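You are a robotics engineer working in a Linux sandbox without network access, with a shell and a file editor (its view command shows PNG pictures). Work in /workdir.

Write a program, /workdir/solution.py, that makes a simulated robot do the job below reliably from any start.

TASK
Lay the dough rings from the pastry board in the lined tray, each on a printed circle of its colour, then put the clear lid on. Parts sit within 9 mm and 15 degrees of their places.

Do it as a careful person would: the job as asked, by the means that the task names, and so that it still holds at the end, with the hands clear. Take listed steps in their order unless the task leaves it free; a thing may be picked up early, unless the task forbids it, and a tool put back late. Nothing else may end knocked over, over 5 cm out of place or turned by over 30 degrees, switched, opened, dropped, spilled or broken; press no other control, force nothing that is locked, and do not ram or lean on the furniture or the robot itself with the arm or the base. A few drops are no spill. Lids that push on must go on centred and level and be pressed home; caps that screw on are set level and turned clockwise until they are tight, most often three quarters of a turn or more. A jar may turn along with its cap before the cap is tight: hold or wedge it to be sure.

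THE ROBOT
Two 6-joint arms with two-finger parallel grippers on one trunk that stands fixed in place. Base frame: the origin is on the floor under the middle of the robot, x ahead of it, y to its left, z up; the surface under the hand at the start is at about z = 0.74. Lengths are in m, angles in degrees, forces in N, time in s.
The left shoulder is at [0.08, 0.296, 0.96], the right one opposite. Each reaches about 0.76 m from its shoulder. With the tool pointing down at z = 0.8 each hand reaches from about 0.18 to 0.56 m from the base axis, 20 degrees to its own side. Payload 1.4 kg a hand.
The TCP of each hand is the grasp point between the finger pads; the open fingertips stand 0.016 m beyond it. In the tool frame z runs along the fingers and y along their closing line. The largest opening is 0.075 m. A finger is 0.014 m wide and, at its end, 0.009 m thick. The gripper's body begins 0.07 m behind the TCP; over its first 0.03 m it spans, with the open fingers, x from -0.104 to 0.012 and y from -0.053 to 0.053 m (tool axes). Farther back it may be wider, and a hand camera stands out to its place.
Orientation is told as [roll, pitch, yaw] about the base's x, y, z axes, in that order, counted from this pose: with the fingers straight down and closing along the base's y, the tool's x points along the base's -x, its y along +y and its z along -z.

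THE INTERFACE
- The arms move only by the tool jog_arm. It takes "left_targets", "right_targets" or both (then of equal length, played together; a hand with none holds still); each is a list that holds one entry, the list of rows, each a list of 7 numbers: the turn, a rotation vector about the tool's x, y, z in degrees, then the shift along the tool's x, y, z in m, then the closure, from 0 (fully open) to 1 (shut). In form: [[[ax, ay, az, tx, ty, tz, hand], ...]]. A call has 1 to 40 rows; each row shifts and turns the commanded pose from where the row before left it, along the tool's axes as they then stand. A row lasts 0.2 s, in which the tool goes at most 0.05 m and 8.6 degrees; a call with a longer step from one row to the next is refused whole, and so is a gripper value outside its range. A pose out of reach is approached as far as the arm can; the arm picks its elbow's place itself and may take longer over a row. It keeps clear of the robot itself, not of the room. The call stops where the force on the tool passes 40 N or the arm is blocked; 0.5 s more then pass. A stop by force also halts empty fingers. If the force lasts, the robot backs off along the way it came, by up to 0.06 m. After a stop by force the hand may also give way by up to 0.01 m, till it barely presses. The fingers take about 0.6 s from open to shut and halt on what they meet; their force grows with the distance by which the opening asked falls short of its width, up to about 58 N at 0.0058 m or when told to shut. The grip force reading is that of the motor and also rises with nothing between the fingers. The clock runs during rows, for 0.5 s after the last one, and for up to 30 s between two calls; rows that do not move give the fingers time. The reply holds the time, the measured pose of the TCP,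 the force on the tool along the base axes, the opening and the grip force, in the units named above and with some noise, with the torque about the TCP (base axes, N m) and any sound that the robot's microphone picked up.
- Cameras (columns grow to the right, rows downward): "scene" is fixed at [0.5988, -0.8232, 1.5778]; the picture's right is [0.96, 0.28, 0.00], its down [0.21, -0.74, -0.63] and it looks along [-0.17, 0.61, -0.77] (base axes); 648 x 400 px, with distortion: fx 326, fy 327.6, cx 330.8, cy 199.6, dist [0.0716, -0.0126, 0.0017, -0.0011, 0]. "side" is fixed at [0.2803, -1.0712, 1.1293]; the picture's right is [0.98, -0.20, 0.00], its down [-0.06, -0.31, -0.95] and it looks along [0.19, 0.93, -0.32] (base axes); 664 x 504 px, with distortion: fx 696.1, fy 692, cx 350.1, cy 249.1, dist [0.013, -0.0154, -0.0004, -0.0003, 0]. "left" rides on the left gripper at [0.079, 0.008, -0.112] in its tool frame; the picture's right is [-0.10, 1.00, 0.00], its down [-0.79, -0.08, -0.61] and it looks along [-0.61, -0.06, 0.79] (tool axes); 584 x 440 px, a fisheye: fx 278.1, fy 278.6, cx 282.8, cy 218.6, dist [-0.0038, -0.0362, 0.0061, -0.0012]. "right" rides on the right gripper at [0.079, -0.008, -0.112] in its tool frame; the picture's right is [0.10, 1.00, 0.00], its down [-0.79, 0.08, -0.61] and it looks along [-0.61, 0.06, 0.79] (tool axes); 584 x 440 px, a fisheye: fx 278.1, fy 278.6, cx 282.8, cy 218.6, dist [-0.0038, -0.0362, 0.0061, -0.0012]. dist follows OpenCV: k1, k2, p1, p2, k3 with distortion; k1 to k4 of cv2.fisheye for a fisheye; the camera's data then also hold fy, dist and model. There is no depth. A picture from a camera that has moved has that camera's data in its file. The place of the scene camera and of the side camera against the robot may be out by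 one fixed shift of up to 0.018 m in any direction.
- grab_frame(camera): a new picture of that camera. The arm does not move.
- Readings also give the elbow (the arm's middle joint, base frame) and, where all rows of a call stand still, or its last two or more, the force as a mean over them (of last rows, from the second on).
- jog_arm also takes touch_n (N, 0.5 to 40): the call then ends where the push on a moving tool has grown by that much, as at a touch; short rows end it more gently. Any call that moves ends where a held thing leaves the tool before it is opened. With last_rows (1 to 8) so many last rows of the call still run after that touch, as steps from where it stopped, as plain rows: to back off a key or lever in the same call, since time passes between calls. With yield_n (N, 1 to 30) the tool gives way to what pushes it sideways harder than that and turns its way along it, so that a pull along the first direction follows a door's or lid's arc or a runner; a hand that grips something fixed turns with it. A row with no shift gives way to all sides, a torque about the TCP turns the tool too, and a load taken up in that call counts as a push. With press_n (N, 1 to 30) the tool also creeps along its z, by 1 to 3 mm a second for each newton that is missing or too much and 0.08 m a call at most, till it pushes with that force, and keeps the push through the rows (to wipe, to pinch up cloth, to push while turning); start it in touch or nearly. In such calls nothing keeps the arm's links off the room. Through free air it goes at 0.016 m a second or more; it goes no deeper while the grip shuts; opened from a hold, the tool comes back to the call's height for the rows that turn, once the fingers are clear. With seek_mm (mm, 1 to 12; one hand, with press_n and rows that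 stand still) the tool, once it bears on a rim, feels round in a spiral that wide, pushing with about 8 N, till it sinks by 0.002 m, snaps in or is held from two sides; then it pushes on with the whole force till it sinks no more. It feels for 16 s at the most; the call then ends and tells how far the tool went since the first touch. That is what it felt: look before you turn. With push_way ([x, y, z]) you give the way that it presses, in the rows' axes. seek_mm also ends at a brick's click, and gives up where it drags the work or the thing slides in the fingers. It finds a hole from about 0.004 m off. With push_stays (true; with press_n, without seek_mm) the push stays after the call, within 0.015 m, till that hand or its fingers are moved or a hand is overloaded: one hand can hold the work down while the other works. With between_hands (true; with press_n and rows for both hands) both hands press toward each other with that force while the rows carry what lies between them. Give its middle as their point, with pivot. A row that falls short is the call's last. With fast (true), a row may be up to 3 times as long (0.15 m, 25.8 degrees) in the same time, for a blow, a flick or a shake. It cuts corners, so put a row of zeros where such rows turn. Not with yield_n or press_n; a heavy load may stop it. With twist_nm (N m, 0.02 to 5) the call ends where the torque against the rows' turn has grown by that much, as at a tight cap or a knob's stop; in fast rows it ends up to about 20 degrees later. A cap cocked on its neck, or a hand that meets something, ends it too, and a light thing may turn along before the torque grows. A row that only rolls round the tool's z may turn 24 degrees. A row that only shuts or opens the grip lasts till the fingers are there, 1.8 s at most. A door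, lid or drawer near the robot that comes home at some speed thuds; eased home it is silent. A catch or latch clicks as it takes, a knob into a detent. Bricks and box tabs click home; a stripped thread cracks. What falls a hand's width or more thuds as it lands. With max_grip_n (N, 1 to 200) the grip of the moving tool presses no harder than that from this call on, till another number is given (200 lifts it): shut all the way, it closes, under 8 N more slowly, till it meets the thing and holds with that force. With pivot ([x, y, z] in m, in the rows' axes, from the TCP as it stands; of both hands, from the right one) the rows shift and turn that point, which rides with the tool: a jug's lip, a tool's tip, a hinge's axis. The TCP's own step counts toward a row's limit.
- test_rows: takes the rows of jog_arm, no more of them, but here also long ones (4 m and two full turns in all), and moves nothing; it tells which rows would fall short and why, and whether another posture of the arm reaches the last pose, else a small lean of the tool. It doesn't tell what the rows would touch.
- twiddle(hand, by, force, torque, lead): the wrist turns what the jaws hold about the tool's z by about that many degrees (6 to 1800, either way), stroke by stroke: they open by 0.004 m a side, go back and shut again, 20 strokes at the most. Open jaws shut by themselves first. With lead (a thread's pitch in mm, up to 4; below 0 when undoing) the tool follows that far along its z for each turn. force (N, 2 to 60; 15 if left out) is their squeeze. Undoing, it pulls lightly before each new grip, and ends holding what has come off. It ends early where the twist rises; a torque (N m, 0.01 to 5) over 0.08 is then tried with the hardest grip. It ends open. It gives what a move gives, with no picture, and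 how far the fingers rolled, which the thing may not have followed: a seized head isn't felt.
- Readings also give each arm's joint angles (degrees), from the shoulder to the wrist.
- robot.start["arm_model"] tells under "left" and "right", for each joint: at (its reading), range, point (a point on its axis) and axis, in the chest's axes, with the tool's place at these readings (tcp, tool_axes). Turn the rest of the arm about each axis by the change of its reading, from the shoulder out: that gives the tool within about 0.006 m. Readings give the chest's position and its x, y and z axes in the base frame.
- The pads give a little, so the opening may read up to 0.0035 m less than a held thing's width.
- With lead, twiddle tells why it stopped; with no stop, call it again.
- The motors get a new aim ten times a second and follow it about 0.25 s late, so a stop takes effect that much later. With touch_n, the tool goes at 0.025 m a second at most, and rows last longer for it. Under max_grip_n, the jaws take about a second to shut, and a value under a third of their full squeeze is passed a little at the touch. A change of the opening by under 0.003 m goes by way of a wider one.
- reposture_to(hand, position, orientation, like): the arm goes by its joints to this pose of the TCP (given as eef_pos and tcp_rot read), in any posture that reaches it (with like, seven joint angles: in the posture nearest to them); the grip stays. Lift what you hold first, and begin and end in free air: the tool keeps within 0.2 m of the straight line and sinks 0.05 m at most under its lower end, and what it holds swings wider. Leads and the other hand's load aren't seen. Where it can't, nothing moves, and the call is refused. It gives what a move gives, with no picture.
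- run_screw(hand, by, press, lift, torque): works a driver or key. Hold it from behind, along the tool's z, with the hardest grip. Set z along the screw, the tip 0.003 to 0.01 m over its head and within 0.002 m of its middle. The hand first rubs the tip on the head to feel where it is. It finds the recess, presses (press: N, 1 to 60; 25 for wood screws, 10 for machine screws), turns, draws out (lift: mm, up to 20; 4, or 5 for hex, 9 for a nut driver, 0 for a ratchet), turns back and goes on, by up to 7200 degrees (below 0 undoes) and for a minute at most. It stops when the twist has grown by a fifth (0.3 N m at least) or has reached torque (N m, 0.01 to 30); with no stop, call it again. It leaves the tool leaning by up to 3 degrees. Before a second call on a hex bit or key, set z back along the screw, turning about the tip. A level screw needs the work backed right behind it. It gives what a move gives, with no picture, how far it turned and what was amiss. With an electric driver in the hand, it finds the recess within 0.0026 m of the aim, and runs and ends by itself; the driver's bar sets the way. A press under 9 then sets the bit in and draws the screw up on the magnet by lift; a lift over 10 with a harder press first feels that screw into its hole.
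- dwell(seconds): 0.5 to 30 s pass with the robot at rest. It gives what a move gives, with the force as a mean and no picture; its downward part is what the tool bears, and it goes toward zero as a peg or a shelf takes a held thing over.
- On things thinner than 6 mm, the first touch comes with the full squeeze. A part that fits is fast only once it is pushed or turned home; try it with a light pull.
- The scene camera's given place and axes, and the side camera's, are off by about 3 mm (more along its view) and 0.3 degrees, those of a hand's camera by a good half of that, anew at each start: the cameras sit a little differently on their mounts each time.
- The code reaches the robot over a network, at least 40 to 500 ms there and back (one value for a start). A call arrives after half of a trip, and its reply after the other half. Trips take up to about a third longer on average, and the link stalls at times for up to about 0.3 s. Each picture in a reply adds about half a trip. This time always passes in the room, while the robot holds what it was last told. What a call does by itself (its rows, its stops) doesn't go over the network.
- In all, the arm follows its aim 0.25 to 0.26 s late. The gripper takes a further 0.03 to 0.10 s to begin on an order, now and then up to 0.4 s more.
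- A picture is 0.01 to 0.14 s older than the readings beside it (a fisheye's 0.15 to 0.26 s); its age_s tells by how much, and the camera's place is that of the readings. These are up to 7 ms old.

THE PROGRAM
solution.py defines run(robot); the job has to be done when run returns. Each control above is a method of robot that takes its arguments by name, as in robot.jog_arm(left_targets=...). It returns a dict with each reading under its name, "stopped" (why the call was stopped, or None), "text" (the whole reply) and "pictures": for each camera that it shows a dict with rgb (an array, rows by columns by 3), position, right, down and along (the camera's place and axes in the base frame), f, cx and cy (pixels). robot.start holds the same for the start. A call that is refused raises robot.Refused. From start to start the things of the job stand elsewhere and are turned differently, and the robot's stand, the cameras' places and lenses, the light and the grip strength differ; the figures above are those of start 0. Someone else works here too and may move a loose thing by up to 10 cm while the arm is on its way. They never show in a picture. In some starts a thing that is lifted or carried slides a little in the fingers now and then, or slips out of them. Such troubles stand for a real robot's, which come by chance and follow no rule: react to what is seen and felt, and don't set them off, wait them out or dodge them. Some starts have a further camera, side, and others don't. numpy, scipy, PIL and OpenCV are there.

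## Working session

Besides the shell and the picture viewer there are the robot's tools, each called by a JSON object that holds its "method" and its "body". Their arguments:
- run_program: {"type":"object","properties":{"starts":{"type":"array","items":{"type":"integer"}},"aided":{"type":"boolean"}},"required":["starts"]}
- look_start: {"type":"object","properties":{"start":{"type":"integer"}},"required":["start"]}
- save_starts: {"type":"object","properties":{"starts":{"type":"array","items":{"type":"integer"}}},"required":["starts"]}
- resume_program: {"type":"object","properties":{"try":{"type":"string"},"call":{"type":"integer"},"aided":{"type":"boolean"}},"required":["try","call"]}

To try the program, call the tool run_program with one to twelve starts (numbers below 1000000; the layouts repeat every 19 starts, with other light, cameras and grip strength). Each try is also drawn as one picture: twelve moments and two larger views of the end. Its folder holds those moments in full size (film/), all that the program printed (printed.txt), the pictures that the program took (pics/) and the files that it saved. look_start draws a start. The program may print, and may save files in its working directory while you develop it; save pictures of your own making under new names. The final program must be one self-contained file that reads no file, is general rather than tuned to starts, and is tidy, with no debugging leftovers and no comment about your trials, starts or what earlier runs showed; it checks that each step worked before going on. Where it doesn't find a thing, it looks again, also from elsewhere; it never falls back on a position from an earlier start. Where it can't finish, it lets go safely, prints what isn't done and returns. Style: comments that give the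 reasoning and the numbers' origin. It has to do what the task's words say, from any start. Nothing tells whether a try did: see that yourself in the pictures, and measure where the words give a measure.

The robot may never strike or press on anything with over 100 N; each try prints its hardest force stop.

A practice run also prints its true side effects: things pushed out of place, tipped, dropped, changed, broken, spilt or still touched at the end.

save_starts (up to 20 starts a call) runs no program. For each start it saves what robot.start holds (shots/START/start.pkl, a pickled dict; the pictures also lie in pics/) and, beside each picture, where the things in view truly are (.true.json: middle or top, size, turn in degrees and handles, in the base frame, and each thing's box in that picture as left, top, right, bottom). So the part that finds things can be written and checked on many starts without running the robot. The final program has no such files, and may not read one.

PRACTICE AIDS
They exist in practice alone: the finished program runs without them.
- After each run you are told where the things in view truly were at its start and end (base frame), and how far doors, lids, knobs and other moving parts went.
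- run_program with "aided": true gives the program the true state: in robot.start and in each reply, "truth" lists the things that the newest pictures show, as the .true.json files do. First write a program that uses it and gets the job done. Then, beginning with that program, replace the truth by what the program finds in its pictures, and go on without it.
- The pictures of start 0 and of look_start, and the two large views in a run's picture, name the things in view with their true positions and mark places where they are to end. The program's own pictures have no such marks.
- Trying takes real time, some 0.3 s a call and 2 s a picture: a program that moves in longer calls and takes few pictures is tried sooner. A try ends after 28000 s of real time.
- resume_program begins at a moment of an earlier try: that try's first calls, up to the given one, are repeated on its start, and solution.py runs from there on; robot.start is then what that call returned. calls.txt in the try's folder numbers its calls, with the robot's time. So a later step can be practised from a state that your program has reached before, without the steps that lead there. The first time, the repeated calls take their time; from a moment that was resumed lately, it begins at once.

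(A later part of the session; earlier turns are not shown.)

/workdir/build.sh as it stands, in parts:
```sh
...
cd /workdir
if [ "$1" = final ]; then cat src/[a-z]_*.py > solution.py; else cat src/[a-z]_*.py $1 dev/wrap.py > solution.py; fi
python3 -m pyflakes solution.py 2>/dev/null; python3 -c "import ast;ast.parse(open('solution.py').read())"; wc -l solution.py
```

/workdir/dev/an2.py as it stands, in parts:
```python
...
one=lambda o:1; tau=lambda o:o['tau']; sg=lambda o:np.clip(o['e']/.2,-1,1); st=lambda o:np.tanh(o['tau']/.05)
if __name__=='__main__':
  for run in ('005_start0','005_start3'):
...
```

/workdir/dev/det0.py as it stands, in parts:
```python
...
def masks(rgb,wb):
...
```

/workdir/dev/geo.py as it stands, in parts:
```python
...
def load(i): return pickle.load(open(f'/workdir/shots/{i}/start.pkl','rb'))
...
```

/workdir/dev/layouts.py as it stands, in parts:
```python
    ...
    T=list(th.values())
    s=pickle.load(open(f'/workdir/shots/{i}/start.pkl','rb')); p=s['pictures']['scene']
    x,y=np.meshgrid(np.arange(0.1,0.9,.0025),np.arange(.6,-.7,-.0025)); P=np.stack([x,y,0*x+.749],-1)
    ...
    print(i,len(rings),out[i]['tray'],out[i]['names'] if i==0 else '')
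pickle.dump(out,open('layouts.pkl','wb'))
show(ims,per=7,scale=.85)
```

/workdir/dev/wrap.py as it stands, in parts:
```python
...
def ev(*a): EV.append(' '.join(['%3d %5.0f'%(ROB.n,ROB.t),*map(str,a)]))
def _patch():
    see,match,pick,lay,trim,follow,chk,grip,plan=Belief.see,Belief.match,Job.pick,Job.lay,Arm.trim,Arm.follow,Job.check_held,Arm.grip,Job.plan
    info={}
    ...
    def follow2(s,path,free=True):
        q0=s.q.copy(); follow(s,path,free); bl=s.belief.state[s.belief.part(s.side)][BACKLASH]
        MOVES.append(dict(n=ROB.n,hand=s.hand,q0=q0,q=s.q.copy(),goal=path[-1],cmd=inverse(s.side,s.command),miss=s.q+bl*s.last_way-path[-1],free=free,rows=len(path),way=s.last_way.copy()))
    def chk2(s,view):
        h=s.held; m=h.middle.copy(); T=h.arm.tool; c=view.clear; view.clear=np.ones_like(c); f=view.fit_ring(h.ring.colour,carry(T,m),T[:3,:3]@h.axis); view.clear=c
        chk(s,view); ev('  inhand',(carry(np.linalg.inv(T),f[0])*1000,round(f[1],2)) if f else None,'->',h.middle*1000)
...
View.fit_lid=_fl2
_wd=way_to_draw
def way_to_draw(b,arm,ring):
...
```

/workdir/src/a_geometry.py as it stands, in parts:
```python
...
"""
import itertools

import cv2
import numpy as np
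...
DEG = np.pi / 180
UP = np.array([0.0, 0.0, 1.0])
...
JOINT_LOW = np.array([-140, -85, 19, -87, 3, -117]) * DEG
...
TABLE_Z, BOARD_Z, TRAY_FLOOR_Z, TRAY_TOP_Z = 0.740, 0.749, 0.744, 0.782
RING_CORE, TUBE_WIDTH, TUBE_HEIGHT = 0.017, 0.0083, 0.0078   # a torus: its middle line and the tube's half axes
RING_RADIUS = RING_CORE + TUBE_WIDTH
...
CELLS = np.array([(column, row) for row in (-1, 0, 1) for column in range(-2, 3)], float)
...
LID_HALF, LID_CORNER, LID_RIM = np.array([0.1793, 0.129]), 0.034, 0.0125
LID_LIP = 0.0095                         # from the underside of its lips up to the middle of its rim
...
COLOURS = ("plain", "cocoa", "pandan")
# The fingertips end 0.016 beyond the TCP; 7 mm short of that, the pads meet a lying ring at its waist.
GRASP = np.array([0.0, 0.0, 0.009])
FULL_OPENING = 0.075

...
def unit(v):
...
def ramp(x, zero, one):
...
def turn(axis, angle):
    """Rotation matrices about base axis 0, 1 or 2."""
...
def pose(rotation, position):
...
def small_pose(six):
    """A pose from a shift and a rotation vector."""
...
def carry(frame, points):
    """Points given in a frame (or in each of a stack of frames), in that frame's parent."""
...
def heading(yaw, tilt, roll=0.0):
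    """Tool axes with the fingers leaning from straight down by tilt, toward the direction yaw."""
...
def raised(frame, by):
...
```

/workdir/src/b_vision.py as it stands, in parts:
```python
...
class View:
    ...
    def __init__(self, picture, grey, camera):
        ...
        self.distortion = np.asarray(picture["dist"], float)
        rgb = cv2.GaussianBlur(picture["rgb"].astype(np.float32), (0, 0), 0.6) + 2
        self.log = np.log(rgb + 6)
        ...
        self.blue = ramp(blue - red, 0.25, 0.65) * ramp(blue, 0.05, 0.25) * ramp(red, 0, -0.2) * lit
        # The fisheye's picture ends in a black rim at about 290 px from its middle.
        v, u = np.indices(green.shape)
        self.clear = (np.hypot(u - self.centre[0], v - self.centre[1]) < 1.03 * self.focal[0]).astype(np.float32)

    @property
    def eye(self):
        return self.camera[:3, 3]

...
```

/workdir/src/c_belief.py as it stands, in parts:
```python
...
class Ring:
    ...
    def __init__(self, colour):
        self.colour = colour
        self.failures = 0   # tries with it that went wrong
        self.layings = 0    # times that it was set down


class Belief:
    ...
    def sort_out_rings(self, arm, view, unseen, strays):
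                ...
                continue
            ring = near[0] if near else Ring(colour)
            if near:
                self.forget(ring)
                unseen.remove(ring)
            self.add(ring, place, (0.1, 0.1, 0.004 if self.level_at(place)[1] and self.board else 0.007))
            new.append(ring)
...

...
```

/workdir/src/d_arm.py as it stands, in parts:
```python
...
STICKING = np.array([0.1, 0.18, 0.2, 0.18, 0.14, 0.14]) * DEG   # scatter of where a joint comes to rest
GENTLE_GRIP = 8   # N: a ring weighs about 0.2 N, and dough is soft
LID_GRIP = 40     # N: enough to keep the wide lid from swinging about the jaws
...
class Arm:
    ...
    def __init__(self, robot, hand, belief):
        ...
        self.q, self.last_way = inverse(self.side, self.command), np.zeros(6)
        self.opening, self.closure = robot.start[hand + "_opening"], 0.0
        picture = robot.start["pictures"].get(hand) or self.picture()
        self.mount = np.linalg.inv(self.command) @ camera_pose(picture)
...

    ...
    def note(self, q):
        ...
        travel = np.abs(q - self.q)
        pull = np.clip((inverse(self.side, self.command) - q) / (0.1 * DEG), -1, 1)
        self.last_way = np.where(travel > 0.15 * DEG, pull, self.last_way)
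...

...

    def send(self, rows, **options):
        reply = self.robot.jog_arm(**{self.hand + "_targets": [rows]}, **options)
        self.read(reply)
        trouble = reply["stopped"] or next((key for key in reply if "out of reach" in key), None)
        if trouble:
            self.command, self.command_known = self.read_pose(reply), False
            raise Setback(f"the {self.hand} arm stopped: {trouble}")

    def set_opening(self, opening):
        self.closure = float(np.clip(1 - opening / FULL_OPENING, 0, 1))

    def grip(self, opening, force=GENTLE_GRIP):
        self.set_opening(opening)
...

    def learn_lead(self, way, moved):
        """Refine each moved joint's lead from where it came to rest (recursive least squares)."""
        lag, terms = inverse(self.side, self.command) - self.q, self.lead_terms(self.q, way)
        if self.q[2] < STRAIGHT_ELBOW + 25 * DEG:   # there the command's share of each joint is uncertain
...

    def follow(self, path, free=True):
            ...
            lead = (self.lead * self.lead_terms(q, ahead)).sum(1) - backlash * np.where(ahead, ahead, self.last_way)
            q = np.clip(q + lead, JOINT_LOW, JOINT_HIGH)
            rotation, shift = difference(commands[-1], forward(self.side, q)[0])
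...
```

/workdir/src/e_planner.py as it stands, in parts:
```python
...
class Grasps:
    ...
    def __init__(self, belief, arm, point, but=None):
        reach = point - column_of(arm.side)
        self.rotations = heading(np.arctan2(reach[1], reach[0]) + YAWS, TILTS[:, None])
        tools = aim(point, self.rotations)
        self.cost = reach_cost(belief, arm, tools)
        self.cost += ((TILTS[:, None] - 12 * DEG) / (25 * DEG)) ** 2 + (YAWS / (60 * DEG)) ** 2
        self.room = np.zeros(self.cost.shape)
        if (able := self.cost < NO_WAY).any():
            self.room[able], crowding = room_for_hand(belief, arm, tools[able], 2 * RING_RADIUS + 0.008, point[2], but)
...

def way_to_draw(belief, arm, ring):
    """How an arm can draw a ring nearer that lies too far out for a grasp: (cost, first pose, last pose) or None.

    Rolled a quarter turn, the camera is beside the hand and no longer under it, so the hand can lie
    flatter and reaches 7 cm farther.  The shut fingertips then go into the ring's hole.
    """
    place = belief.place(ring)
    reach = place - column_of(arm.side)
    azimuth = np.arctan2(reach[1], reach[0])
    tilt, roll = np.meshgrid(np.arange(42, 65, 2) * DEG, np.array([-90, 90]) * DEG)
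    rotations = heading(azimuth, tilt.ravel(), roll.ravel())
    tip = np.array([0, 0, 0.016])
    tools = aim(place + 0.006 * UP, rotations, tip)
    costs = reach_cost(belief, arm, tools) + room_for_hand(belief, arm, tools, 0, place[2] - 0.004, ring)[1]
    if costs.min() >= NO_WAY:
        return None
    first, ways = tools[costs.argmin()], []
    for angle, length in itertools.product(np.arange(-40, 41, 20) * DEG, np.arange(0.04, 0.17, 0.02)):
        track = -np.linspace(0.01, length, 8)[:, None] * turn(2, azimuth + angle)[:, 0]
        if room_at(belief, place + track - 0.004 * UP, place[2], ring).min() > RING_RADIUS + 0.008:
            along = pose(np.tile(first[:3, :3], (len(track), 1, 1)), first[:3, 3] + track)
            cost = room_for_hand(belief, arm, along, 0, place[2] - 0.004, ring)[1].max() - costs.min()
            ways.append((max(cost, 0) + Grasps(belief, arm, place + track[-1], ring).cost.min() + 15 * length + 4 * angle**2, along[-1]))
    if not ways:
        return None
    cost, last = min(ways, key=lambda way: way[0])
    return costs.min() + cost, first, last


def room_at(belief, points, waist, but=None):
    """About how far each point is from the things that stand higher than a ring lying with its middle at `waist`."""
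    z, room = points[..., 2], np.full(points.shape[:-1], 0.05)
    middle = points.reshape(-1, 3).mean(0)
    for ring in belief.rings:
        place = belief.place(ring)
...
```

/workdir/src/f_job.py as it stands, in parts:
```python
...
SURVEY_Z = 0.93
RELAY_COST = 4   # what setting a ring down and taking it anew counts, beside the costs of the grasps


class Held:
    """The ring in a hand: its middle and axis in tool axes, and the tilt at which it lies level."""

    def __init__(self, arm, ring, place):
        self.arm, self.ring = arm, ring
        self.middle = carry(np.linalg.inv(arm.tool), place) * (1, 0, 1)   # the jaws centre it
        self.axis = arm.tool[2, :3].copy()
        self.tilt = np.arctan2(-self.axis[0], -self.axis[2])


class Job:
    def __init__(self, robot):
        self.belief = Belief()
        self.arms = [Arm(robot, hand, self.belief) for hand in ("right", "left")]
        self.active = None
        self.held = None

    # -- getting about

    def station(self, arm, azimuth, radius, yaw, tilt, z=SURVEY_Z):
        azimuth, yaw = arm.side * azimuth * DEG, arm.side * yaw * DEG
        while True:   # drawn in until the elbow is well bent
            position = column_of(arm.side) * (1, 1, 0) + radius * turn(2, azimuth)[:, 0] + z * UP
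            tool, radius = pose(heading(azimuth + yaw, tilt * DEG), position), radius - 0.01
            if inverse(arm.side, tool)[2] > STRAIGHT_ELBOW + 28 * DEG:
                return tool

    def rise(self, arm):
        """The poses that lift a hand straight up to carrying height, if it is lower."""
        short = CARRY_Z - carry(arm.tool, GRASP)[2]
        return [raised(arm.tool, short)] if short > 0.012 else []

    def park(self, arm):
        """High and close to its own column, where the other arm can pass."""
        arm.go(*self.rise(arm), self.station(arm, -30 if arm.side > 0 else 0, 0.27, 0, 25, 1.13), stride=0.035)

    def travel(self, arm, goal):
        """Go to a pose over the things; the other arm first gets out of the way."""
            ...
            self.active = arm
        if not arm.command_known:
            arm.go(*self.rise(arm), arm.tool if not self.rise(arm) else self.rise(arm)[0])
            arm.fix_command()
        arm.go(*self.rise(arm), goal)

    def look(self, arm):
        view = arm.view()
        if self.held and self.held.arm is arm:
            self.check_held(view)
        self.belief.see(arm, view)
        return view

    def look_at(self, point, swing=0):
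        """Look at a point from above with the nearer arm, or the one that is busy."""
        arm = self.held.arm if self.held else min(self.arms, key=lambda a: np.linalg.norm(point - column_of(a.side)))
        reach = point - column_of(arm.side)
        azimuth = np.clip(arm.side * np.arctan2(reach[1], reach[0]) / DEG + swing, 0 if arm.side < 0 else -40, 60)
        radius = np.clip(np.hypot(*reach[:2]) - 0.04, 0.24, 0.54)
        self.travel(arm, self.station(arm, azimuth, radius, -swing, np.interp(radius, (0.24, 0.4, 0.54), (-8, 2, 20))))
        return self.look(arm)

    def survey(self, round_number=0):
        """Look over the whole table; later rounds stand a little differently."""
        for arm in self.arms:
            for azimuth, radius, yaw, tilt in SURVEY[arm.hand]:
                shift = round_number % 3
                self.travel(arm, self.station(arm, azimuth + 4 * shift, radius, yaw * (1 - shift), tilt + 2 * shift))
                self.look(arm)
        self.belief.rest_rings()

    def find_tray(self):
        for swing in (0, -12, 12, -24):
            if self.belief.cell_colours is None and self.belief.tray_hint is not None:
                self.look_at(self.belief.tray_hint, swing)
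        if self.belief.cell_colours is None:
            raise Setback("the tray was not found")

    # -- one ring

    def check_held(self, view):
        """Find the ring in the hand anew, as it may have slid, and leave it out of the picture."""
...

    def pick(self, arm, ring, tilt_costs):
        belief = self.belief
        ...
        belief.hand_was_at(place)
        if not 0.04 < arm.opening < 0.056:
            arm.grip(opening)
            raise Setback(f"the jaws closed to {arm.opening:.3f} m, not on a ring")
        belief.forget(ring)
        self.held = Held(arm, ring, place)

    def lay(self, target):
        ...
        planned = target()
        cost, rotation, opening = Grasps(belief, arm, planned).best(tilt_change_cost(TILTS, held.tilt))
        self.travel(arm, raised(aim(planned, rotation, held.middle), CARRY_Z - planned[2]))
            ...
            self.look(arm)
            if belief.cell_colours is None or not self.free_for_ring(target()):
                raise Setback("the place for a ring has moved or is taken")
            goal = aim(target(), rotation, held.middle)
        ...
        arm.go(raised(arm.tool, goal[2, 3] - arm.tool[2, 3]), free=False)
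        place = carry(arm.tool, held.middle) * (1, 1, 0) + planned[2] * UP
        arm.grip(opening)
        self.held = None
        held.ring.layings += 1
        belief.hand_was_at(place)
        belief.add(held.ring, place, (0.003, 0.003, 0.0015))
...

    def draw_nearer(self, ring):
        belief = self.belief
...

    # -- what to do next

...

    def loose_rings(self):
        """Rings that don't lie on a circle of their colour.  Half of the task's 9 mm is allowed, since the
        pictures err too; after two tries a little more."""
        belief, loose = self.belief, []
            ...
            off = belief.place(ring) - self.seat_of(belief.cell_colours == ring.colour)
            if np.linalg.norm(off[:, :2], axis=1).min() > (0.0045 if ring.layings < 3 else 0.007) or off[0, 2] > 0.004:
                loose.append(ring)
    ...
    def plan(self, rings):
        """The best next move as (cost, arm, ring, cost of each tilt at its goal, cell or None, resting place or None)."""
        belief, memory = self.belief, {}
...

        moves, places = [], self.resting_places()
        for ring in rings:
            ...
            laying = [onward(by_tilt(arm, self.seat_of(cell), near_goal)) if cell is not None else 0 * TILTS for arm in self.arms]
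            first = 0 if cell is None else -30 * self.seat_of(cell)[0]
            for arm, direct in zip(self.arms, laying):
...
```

View /workdir/view/a.png

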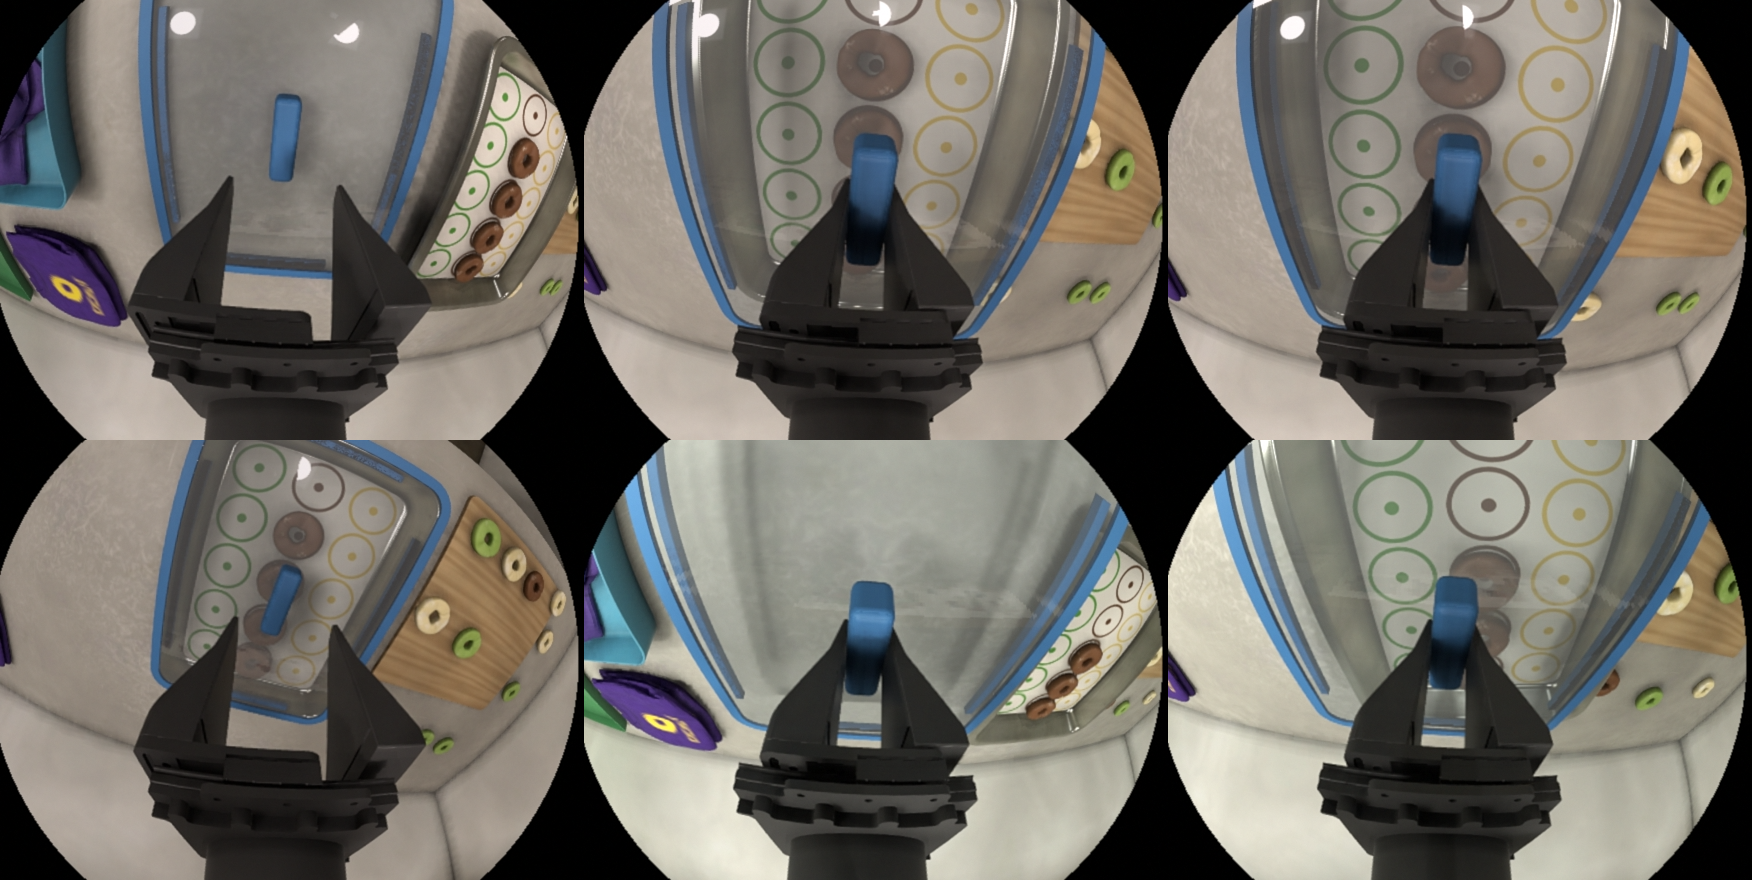

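```bash
cd /workdir && cp -r src /tmp/src_bak1 && cat > /tmp/ed.py <<'E'
def sub(f,old,new,n=1):
    f='/workdir/'+f; s=open(f).read()
    assert s.count(old)>=1,('missing',old[:60]); assert n!=1 or s.count(old)==1,('many',old[:60])
    open(f,'w').write(s.replace(old,new))
def cut(f,a,b,new):
    f='/workdir/'+f; s=open(f).read(); i=s.index(a); j=s.index(b,i) if b else len(s)
    open(f,'w').write(s[:i]+new+s[j:])
E
cat > /tmp/e1.py <<'E'
exec(open('/tmp/ed.py').read())
# vision: unveiling
cut('src/b_vision.py','''        rgb = cv2.GaussianBlur(picture["rgb"]''','''        # The fisheye's picture ends''','''        self.grey = np.float32(grey)
        self.rgb = cv2.GaussianBlur(picture["rgb"].astype(np.float32), (0, 0), 0.6) + 2
        self.tell_colours()
''')
sub('src/b_vision.py','''        v, u = np.indices(green.shape)
''','''        v, u = np.indices(self.blue.shape)
''')
sub('src/b_vision.py','''    @property
    def eye(self):''','''    def tell_colours(self):
        """Soft masks.  Log colour ratios do not change with shadow.  Against grey, (red, blue) is about
        (.05, -.20) on plain dough, (.33, -.26) on cocoa, (-.18, -.56) on pandan, (.16, -.25) on the
        board's wood and (-.5, .4) on the lid's rim."""
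        self.log = np.log(self.rgb + 6)
        green = self.rgb[..., 1]
        red = np.log(self.rgb[..., 0] / green) - self.grey[0]
        blue = np.log(self.rgb[..., 2] / green) - self.grey[1]
        lit = ramp(green, 12, 26)
        bright = ramp(green / np.percentile(green, 70), 0.35, 0.6)
        self.dough = [
            ramp(red, 0.15, 0.07) * ramp(red, -0.1, -0.03) * ramp(blue, -0.06, -0.17) * ramp(blue, -0.42, -0.32) * bright,
            ramp(red, 0.19, 0.29) * ramp(blue, -0.5, -0.42) * ramp(blue, 0.1, 0.0) * lit,
            ramp(red, -0.02, -0.13) * ramp(blue, -0.2, -0.4) * lit]
        self.wood = ramp(red, 0.06, 0.11) * ramp(blue, -0.1, -0.17)
        self.blue = ramp(blue - red, 0.25, 0.65) * ramp(blue, 0.05, 0.25) * ramp(red, 0, -0.2) * lit

    def see_through(self, lid):
        """Take off the haze of the lid's pane: a bluish 0.3 of the brightness that paper has under it."""
        outline = self.project(carry(lid, rounded_rectangle(LID_HALF - LID_RIM, LID_CORNER - LID_RIM, 21)[0]))
        pane = cv2.fillPoly(np.zeros_like(self.clear), [np.round(outline).astype(np.int32)], 1) * self.clear > 0
        if pane.any():
            tint = np.exp([self.grey[0] - 0.13, 0, self.grey[1] + 0.13])
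            self.rgb[pane] = np.maximum(self.rgb[pane] - 0.3 * np.percentile(self.rgb[pane, 1], 75) * tint, 2)
            self.clear[cv2.dilate(self.blue, np.ones((3, 3))) > 0.5] = 0
            self.tell_colours()

    @property
    def eye(self):''')

# belief
sub('src/c_belief.py','''        self.failures = 0   # tries with it that went wrong
        self.layings = 0    # times that it was set down''','''        self.failures = 0     # tries with it that went wrong
        self.layings = 0      # times that it was set down on a circle
        self.bad_yaws = []    # directions from which a grasp missed it''')
sub('src/c_belief.py','''            ring = near[0] if near else Ring(colour)
''','''            # Its size gives the range to 3 per cent: enough to tell one that has fallen on top of others.
            on_top = point[2] - place[2] > 0.003 + 0.035 * (view.eye[2] - place[2])
            ring = near[0] if near else Ring(colour)
''')
sub('src/c_belief.py','''            self.add(ring, place, (0.1, 0.1, 0.004 if self.level_at(place)[1] and self.board else 0.007))''',
'''            level_known = self.level_at(place)[1] and self.board and not on_top
            self.add(ring, point if on_top else place, (0.1, 0.1, 0.004 if level_known else 0.007))''')

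# arm
sub('src/d_arm.py','''GENTLE_GRIP = 8 ''','''GIVE = np.array([0, 1.0, 1.0, 6.5, 6.5, 0]) * DEG   # how far a joint yields to a load's N m
LID_WEIGHT = 3.3  # N, by the force reading
GENTLE_GRIP = 8 ''')
sub('src/d_arm.py','''        self.opening, self.closure = robot.start[hand + "_opening"], 0.0
''','''        self.opening, self.closure, self.load = robot.start[hand + "_opening"], 0.0, 0.0
''')
cut('src/d_arm.py','''    def send(self''','''    def set_opening''','''    def send(self, rows, **options):
        try:
            reply = self.robot.jog_arm(**{self.hand + "_targets": [rows]}, **options)
            trouble = reply["stopped"] or next((key for key in reply if "out of reach" in key), None)
        except self.robot.Refused as refusal:
            reply, trouble = self.robot.dwell(seconds=0.5), refusal
        self.read(reply)
        if trouble:
            self.command, self.command_known = self.read_pose(reply), False
            raise Setback(f"the {self.hand} arm stopped: {trouble}")

''')
sub('src/d_arm.py','''    def learn_lead(self, way, moved):''','''    def droop(self, q):
        """How far the load pulls each joint from its command."""
        tool, points, axes = forward(self.side, q)
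        return -self.load * GIVE * np.cross(axes, tool[:3, 3] - points)[:, 2]

    def learn_lead(self, way, moved):''')
sub('src/d_arm.py','''inverse(self.side, self.command) - self.q, self.lead_terms''','''inverse(self.side, self.command) + self.droop(self.q) - self.q, self.lead_terms''')
sub('src/d_arm.py','''q = np.clip(q + lead, JOINT_LOW''','''q = np.clip(q + lead - self.droop(q), JOINT_LOW''')
sub('src/d_arm.py','''pull = np.clip((inverse(self.side, self.command) - q) /''','''pull = np.clip((inverse(self.side, self.command) + self.droop(q) - q) /''')

# planner
sub('src/e_planner.py','''        self.rotations = heading(np.arctan2(reach[1], reach[0]) + YAWS, TILTS[:, None])
''','''        yaws = np.arctan2(reach[1], reach[0]) + YAWS
        self.rotations = heading(yaws, TILTS[:, None])
''')
sub('src/e_planner.py','''        self.room = np.zeros(self.cost.shape)
''','''        for yaw in but.bad_yaws if but else ():
            self.cost += 3 * ramp(np.abs(yaws - yaw), 30 * DEG, 0)
        self.room = np.zeros(self.cost.shape)
''')
cut('src/e_planner.py','def way_to_draw','def room_at','''def way_to_draw(belief, arm, ring):
    """How an arm can draw a ring nearer that lies too far out for a grasp: (cost, first pose, last pose) or None.

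    Rolled a quarter turn, the camera is beside the hand and no longer under it, so the hand can lie
    flatter and reaches 7 cm farther.  The shut fingertips rest in the ring's hole, 10 mm over its
    middle, and the hand straightens up as it comes in, to pass over the board.
    """
    place, column = belief.place(ring), column_of(arm.side)
    tilts, rolls = np.arange(40, 67, 2) * DEG, np.array([[-90], [90]]) * DEG

    def cost_of(tools):
        return reach_cost(belief, arm, tools) + room_for_hand(belief, arm, tools, 0, place[2], ring)[1]

    def hand_at(point):
        """The best pose for each way of rolling."""
        tools = aim(point + 0.01 * UP, heading(np.arctan2(*(point - column)[1::-1]), tilts, rolls), FINGERTIP)
        return tools[(0, 1), cost_of(tools).argmin(1)]

    firsts, ways = hand_at(place), []
    if cost_of(firsts).min() >= NO_WAY:
        return None
    for angle, length in itertools.product(np.arange(-45, 46, 15) * DEG, (0.03, 0.05, 0.07, 0.1)):
        end = place - length * turn(2, angle) @ unit((place - column) * (1, 1, 0))
        if room_at(belief, np.linspace(place, end, 8)[2:] - 0.004 * UP, place[2], ring).min() < RING_RADIUS + 0.006:
            continue
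        # A stroke that leaves it still too far out counts by how far, as another can follow.
        after = min(Grasps(belief, arm, end, ring).cost.min(), 12 + 100 * max(np.linalg.norm((end - column)[:2]) - 0.64, 0))
        for first, last in zip(firsts, hand_at(end)):
            along = np.array([between(arm.side, first, last, share) for share in np.linspace(0, 1, 5)])
            ways.append((cost_of(along).max() + after + 15 * length + 3 * angle**2, first, last))
    return min((way for way in ways if way[0] < NO_WAY), key=lambda way: way[0], default=None)


''')
sub('src/a_geometry.py','''GRASP = np.array([0.0, 0.0, 0.009])
''','''FINGERTIP, GRASP = 0.016 * UP, 0.009 * UP
''')
sub('src/a_geometry.py','''import itertools
''','''import itertools
from functools import partial
''')

# job
cut('src/f_job.py','RELAY_COST = 4','class Job:','''RELAY_COST = 4   # what setting a ring down and taking it anew counts, beside the costs of the grasps
MOST_STEPS = 90  # about three times what the job takes when all goes well


class HeldRing:
    """The ring in a hand: its middle and axis in tool axes, and the tilt at which it lies level."""
    WIDTH = 0.04, 0.056

    def __init__(self, arm, ring, place):
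        self.arm, self.ring = arm, ring
        self.middle = carry(np.linalg.inv(arm.tool), place) * (1, 0, 1)   # the jaws centre it
        self.axis = arm.tool[2, :3].copy()
        self.tilt = np.arctan2(-self.axis[0], -self.axis[2])

    def find_in(self, view):
        """Find it in the hand anew, as it may have slid, and leave it out of the picture."""
        tool = self.arm.tool
        axis, expected = tool[:3, :3] @ self.axis, carry(tool, self.middle)
        clear, view.clear = view.clear, np.ones_like(view.clear)
        seeds = [expected + tool[:3, :3] @ step for step in ((0, 0, 0), (0, 0, 0.006), (0.006, 0, 0), (-0.006, 0, 0))]
        fits = [fit for seed in seeds if (fit := view.fit_ring(self.ring.colour, seed, axis))]
        view.clear = clear
        if fits:
            change = max(fits, key=lambda fit: fit[1])[0] - expected
            sight = unit(expected - view.eye)
            if np.linalg.norm(change) < 0.005:   # its size gives the range to 2 mm only, less well than the grasp did
                change -= 0.7 * (change @ sight) * sight
            self.middle = self.middle + change @ tool[:3, :3]
        view.hide(view.ring_outline(carry(tool, self.middle), axis)[0])


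class HeldLid:
    """The lid in a hand, with its pose in tool axes."""
    WIDTH = 0.013, 0.026

    def __init__(self, arm, lid):
        self.arm, self.in_hand = arm, np.linalg.inv(arm.tool) @ lid

    @property
    def middle(self):
        return self.in_hand[:3, 3]

    def tool_for(self, lid):
        return lid @ np.linalg.inv(self.in_hand)

    def find_in(self, view):
        """Find it in the hand anew: it may slide, or swing about the line along which the jaws close."""
        expected = self.arm.tool @ self.in_hand
        for step in ((0, 0, 0, 0, 0, 0), (0, 0, 0, 0, 0.12, 0), (0, 0, 0, 0, -0.12, 0), (0, 0, -0.008, 0, 0, 0)):
            seen = view.fit_lid(expected @ small_pose(np.array(step)), (0.005, 0.002, 0.003, 0.03, 0.08, 0.04))
            if seen is not None:
                self.in_hand = np.linalg.inv(self.arm.tool) @ seen
                break
        view.see_through(self.arm.tool @ self.in_hand)


''')
sub('src/f_job.py','''        self.active = None
        self.held = None
''','''        self.active = None     # the arm that is out over the table
        self.held = None
        self.surveys = 0
        self.inspected = False   # whether the tray has been looked over since a ring was last moved
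        self.lid_at = None       # where the lid was last let go
        self.lid_tries = 0
        self.lid_is_on = False
''')
cut('src/f_job.py','''        if not arm.command_known:''','''    # -- one ring''','''        if not arm.command_known:
            arm.go(*self.rise(arm))
            arm.fix_command()
        arm.go(*self.rise(arm), goal)

    def check_grip(self):
        if self.held and self.held.arm.opening < self.held.WIDTH[0]:
            raise Setback("the load has slipped out of the fingers")

    def look(self, arm):
        self.check_grip()
        view = arm.view()
        if self.held:
            self.held.find_in(view)
        self.belief.see(arm, view)
        return view

    def over(self, point, swing=0):
        """An arm (the nearer, or the one that is busy) and a pose from which it sees a point from above."""
        arm = self.held.arm if self.held else min(self.arms, key=lambda a: np.linalg.norm(point - column_of(a.side)))
        reach = point - column_of(arm.side)
        azimuth = np.clip(arm.side * np.arctan2(reach[1], reach[0]) / DEG + swing, 0 if arm.side < 0 else -40, 60)
        radius = np.clip(np.hypot(*reach[:2]) - 0.04, 0.24, 0.54)
        if isinstance(self.held, HeldLid):   # the lid stays as it hangs, and its own half length from the trunk
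            position = column_of(arm.side) + np.clip(radius, 0.38, 0.47) * turn(2, arm.side * azimuth * DEG)[:, 0]
            return arm, pose(arm.tool[:3, :3], (*position[:2], SURVEY_Z))
        return arm, self.station(arm, azimuth, radius, -swing, np.interp(radius, (0.24, 0.4, 0.54), (-8, 2, 20)))

    def look_at(self, point, swing=0):
        arm, station = self.over(point, swing)
        self.travel(arm, station)
        self.look(arm)

    def survey(self):
        """Look over the whole table; later rounds stand a little differently."""
        shift, self.surveys = self.surveys % 3, self.surveys + 1
        for arm in self.arms:
            for azimuth, radius, yaw, tilt in SURVEY[arm.hand]:
                self.travel(arm, self.station(arm, azimuth + 4 * shift, radius, yaw * (1 - shift), tilt + 2 * shift))
                self.look(arm)
        self.belief.rest_rings()

    def find_tray(self):
        belief = self.belief
        for swing, ahead in ((0, 0), (-10, 0.06), (10, -0.06), (0, 0.12), (-20, 0)):
            if belief.cell_colours is None and belief.tray_hint is not None:
                self.look_at(belief.tray_hint + (ahead, 0, 0), swing)
        if belief.cell_colours is None and not self.held:
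            self.survey()
        if belief.cell_colours is None:
            raise Setback("the tray was not found")

''')
cut('src/f_job.py','''    def check_held(self''','''    def pick(self''','')
sub('src/f_job.py','''        if not 0.04 < arm.opening < 0.056:
            arm.grip(opening)
            raise Setback(f"the jaws closed to {arm.opening:.3f} m, not on a ring")
        belief.forget(ring)
        self.held = Held(arm, ring, place)
''','''        if not HeldRing.WIDTH[0] < (width := arm.opening) < HeldRing.WIDTH[1]:
            ring.bad_yaws.append(np.arctan2(-rotation[0, 1], rotation[1, 1]))
            arm.grip(opening)
            raise Setback(f"the jaws closed to {width:.3f} m, not on a ring")
        belief.forget(ring)
        self.held = HeldRing(arm, ring, place)
''')
sub('src/f_job.py','''        cost, rotation, opening = Grasps(belief, arm, planned).best(tilt_change''','''        _, rotation, opening = Grasps(belief, arm, planned).best(tilt_change''')
sub('src/f_job.py','''            if belief.cell_colours is None or not self.free_for_ring(target()):
''','''            if belief.cell_colours is None or np.linalg.norm(target() - planned) > 0.015 or not self.free_for_ring(target()):
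''')
sub('src/f_job.py','''        place = carry(arm.tool, held.middle) * (1, 1, 0) + planned[2] * UP
        arm.grip(opening)
        self.held = None
        held.ring.layings += 1
''','''        self.check_grip()
        place = carry(arm.tool, held.middle) * (1, 1, 0) + planned[2] * UP
        arm.grip(opening)
        self.held = None
''')
cut('src/f_job.py','''    def draw_nearer(self''','''    # -- what to do next''','''    def carry_ring(self, arm, ring, tilt_costs, cell, place):
        """To a cell's circle, or else to a resting place."""
        if not self.held:
            self.pick(arm, ring, tilt_costs)
        self.lay(lambda: place if cell is None else self.spot_on(cell))
        ring.layings += cell is not None

    def draw_nearer(self, arm, ring, first, last):
        belief = self.belief
        planned = belief.place(ring)
        arm.set_opening(0)
        self.travel(arm, raised(first, CARRY_Z - planned[2]))
        for height in (0.03, 0.01):
            self.look(arm)
            if ring not in belief.rings or np.linalg.norm(belief.place(ring) - planned) > 0.01:
                raise Setback("a ring is not where it was")
            goal = pose(first[:3, :3], first[:3, 3] + belief.place(ring) - planned)
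            arm.go(raised(goal, height), stride=0.012)
        arm.trim(raised(goal, 0.01), [FINGERTIP], across=0.003, height=0.006)
        # The outstretched arm gives about a centimetre for a newton, so aiming this low presses lightly.
        arm.go(raised(goal, -0.016), stride=0.01, free=False)
        arm.go(raised(last, -0.016), stride=0.008, free=False)
        belief.forget(ring)
        belief.add(ring, carry(last, FINGERTIP) * (1, 1, 0) + planned[2] * UP, (0.008, 0.008, 0.001))
        arm.go(*self.rise(arm), stride=0.015)
        self.look(arm)

    # -- the lid

    def find_lid(self):
        """The lid's pose, on the table, on the tray or leaning between them; it is sought all round."""
        right, left = self.arms
        stations = [self.over(self.lid_at, swing) for swing in (0, -15, 15)] if self.lid_at is not None else []
        stations += [(right, self.station(right, *s)) for s in ((-20, 0.3, 10, 0), (-30, 0.42, 20, 8), (0, 0.36, 0, 3),
                                                                (-45, 0.3, 25, 0), (35, 0.4, -15, 5))]
        for arm, station in stations + [(left, self.station(left, 20, 0.36, 0, 3))]:
            self.travel(arm, station)
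            view = arm.view()
            for z in (TABLE_Z + LID_LIP, TRAY_TOP_Z):
                lid = view.spot_lid(z)
                for _ in range(2):   # the second fit mends what a poor first guess left
                    lid = None if lid is None else view.fit_lid(lid, (0.02, 0.02, 0.02, 0.1, 0.1, 0.1))
                if lid is not None:
                    return self.look_through(arm, view, lid)
        raise Setback("the lid was not found")

    def look_through(self, arm, view, lid):
        """Take in a picture that shows the lid; the lid's pose follows any correction of the camera's."""
        from_camera = np.linalg.inv(view.camera) @ lid
        view.see_through(lid)
        self.belief.see(arm, view)
        return view.camera @ from_camera

    def lid_seat(self, lid):
        """Where the lid belongs, turned whichever way round is nearer to how it lies."""
        middle, yaw, _ = self.belief.tray_box()
        seat = pose(turn(2, yaw), (*middle, TRAY_TOP_Z + 0.0015))
        return seat if seat[:3, 0] @ lid[:3, 0] > 0 else seat @ pose(turn(2, np.pi), 0)

    def lid_sits(self, lid):
        """Its lips leave it 3 to 5 mm of play in the tray; one that rides on the tray's rim lifts that side by 9 mm."""
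        corners = np.array([(x, y, 0) for x in (-1, 1) for y in (-1, 1)]) * (*LID_HALF, 0)
        off = carry(lid, corners) - carry(self.lid_seat(lid), corners)
        return np.linalg.norm(off.mean(0)[:2]) < 0.007 and np.abs(off[:, :2]).max() < 0.012 and np.abs(off[:, 2]).max() < 0.006

    def take_lid(self, lid):
        # The grasp, in the lid's axes: the jaws close across the handle, at a tilt that reaches both places.
        grasps = aim(0.013 * UP, heading(np.array([0, np.pi])[:, None], np.arange(0, 37, 4) * DEG)).reshape(-1, 4, 4)
        costs = np.array([sum(reach_cost(self.belief, arm, at @ grasps) for at in (lid, self.lid_seat(lid)))
                          + 3 * grasps[:, 0, 2] ** 2 + (arm.side < 0) for arm in self.arms])
        if costs.min() >= NO_WAY:
            raise Setback("the lid lies out of reach")
        which, grasp = np.unravel_index(costs.argmin(), costs.shape)
        arm, grasp = self.arms[which], grasps[grasp]
        arm.set_opening(0.055)
        self.travel(arm, raised(lid @ grasp, 0.09))
        for height in (0.03, 0.001):
            view = arm.view()
            self.lid_at, lid = lid[:3, 3], view.fit_lid(lid, (0.01, 0.01, 0.004, 0.015, 0.015, 0.05))
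            if lid is None:
                raise Setback("the lid is not where it was")
            lid = self.look_through(arm, view, lid)
            arm.go(raised(lid @ grasp, height), stride=0.012)
        arm.trim(lid @ grasp, across=0.002)
        arm.grip(0, LID_GRIP)
        if not HeldLid.WIDTH[0] < (width := arm.opening) < HeldLid.WIDTH[1]:
            arm.grip(0.055)
            raise Setback(f"the jaws closed to {width:.3f} m, not on the lid's handle")
        self.held, arm.load = HeldLid(arm, lid), LID_WEIGHT

    def seat_lid(self):
        held, arm = self.held, self.held.arm
        clear = LID_LIP + 0.045   # over the tray's rim, for the way across
        for _ in range(2):        # straight up, then level as it is seen to hang
            lid = arm.tool @ held.in_hand
            level = turn(2, np.arctan2(lid[1, 0], lid[0, 0]))
            arm.go(held.tool_for(pose(level, (*lid[:2, 3], TRAY_TOP_Z + clear))), stride=0.012)
            self.look(arm)
        for height in (clear, LID_LIP + 0.018, LID_LIP + 0.004):
            seat = self.lid_seat(lid)
            arm.go(held.tool_for(raised(seat, height)), stride=0.015)
            self.look(arm)
            if self.belief.cell_colours is None:
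                arm.go(raised(arm.tool, clear - height), stride=0.012)
                raise Setback("the tray has moved")
        goal = held.tool_for(self.lid_seat(lid))
        ends = carry(held.in_hand, [(0.1, 0, 0), (-0.1, 0, 0)])
        arm.trim(raised(goal, LID_LIP + 0.003), ends, across=0.002, height=0.005)
        arm.go(goal, stride=0.006, free=False)
        self.lid_tries += 1
        self.let_go(0.008)

    def let_go(self, lower_by):
        """Hand the load's weight over to what lies under it, press lightly, open and draw back."""
        held, arm = self.held, self.held.arm
        arm.load = 0
        arm.go(raised(arm.tool, -lower_by), stride=0.006, free=False)
        arm.grip(held.WIDTH[1] + 0.019)
        self.lose_hold()
        arm.go(raised(arm.tool, 0.07), stride=0.015)

    def lose_hold(self):
        """The hand is empty now; what it held is to be sought under it."""
        under = carry(self.held.arm.tool, self.held.middle)
        if isinstance(self.held, HeldLid):
            self.lid_at = under
        else:
            self.belief.lost_at = under
        self.held.arm.load, self.held = 0, None

''')
sub('src/f_job.py','''    def loose_rings(self):
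        """Rings that don't lie on a circle of their colour.  Half of the task's 9 mm is allowed, since the
        pictures err too; after two tries a little more."""''','''    def spot_on(self, cell):
        """Where to lay a ring on a circle: up to 3 mm off its middle, away from neighbours that lie too near."""
        seat, push = self.seat_of(cell), np.zeros(3)
        for ring in self.belief.rings:
            away = (seat - self.belief.place(ring)) * (1, 1, 0)
            push += unit(away) * max(2 * RING_RADIUS + 0.005 - np.linalg.norm(away), 0)
        return seat + unit(push) * min(np.linalg.norm(push), 0.003)

    def loose_rings(self):
        """Rings that don't lie flat on a circle of their colour.  Of the task's 9 mm, 3 are kept for the
        pictures' errors; for a ring that has been laid three times, half as much."""''')
sub('src/f_job.py','''> (0.0045 if ring.layings < 3 else 0.007) or off[0, 2] > 0.004:''','''> (0.006 if ring.layings < 3 else 0.0075) or off[0, 2] > 0.004:''')
sub('src/f_job.py','''        """The best next move as (cost, arm, ring, cost of each tilt at its goal, cell or None, resting place or None)."""''','''        """The best next move with one of these rings, as (cost, ring, function that makes the move), or None."""''')
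cut('src/f_job.py','''            first = 0 if cell is None''',None,'''            # Far circles go first, and rings that gave trouble last.
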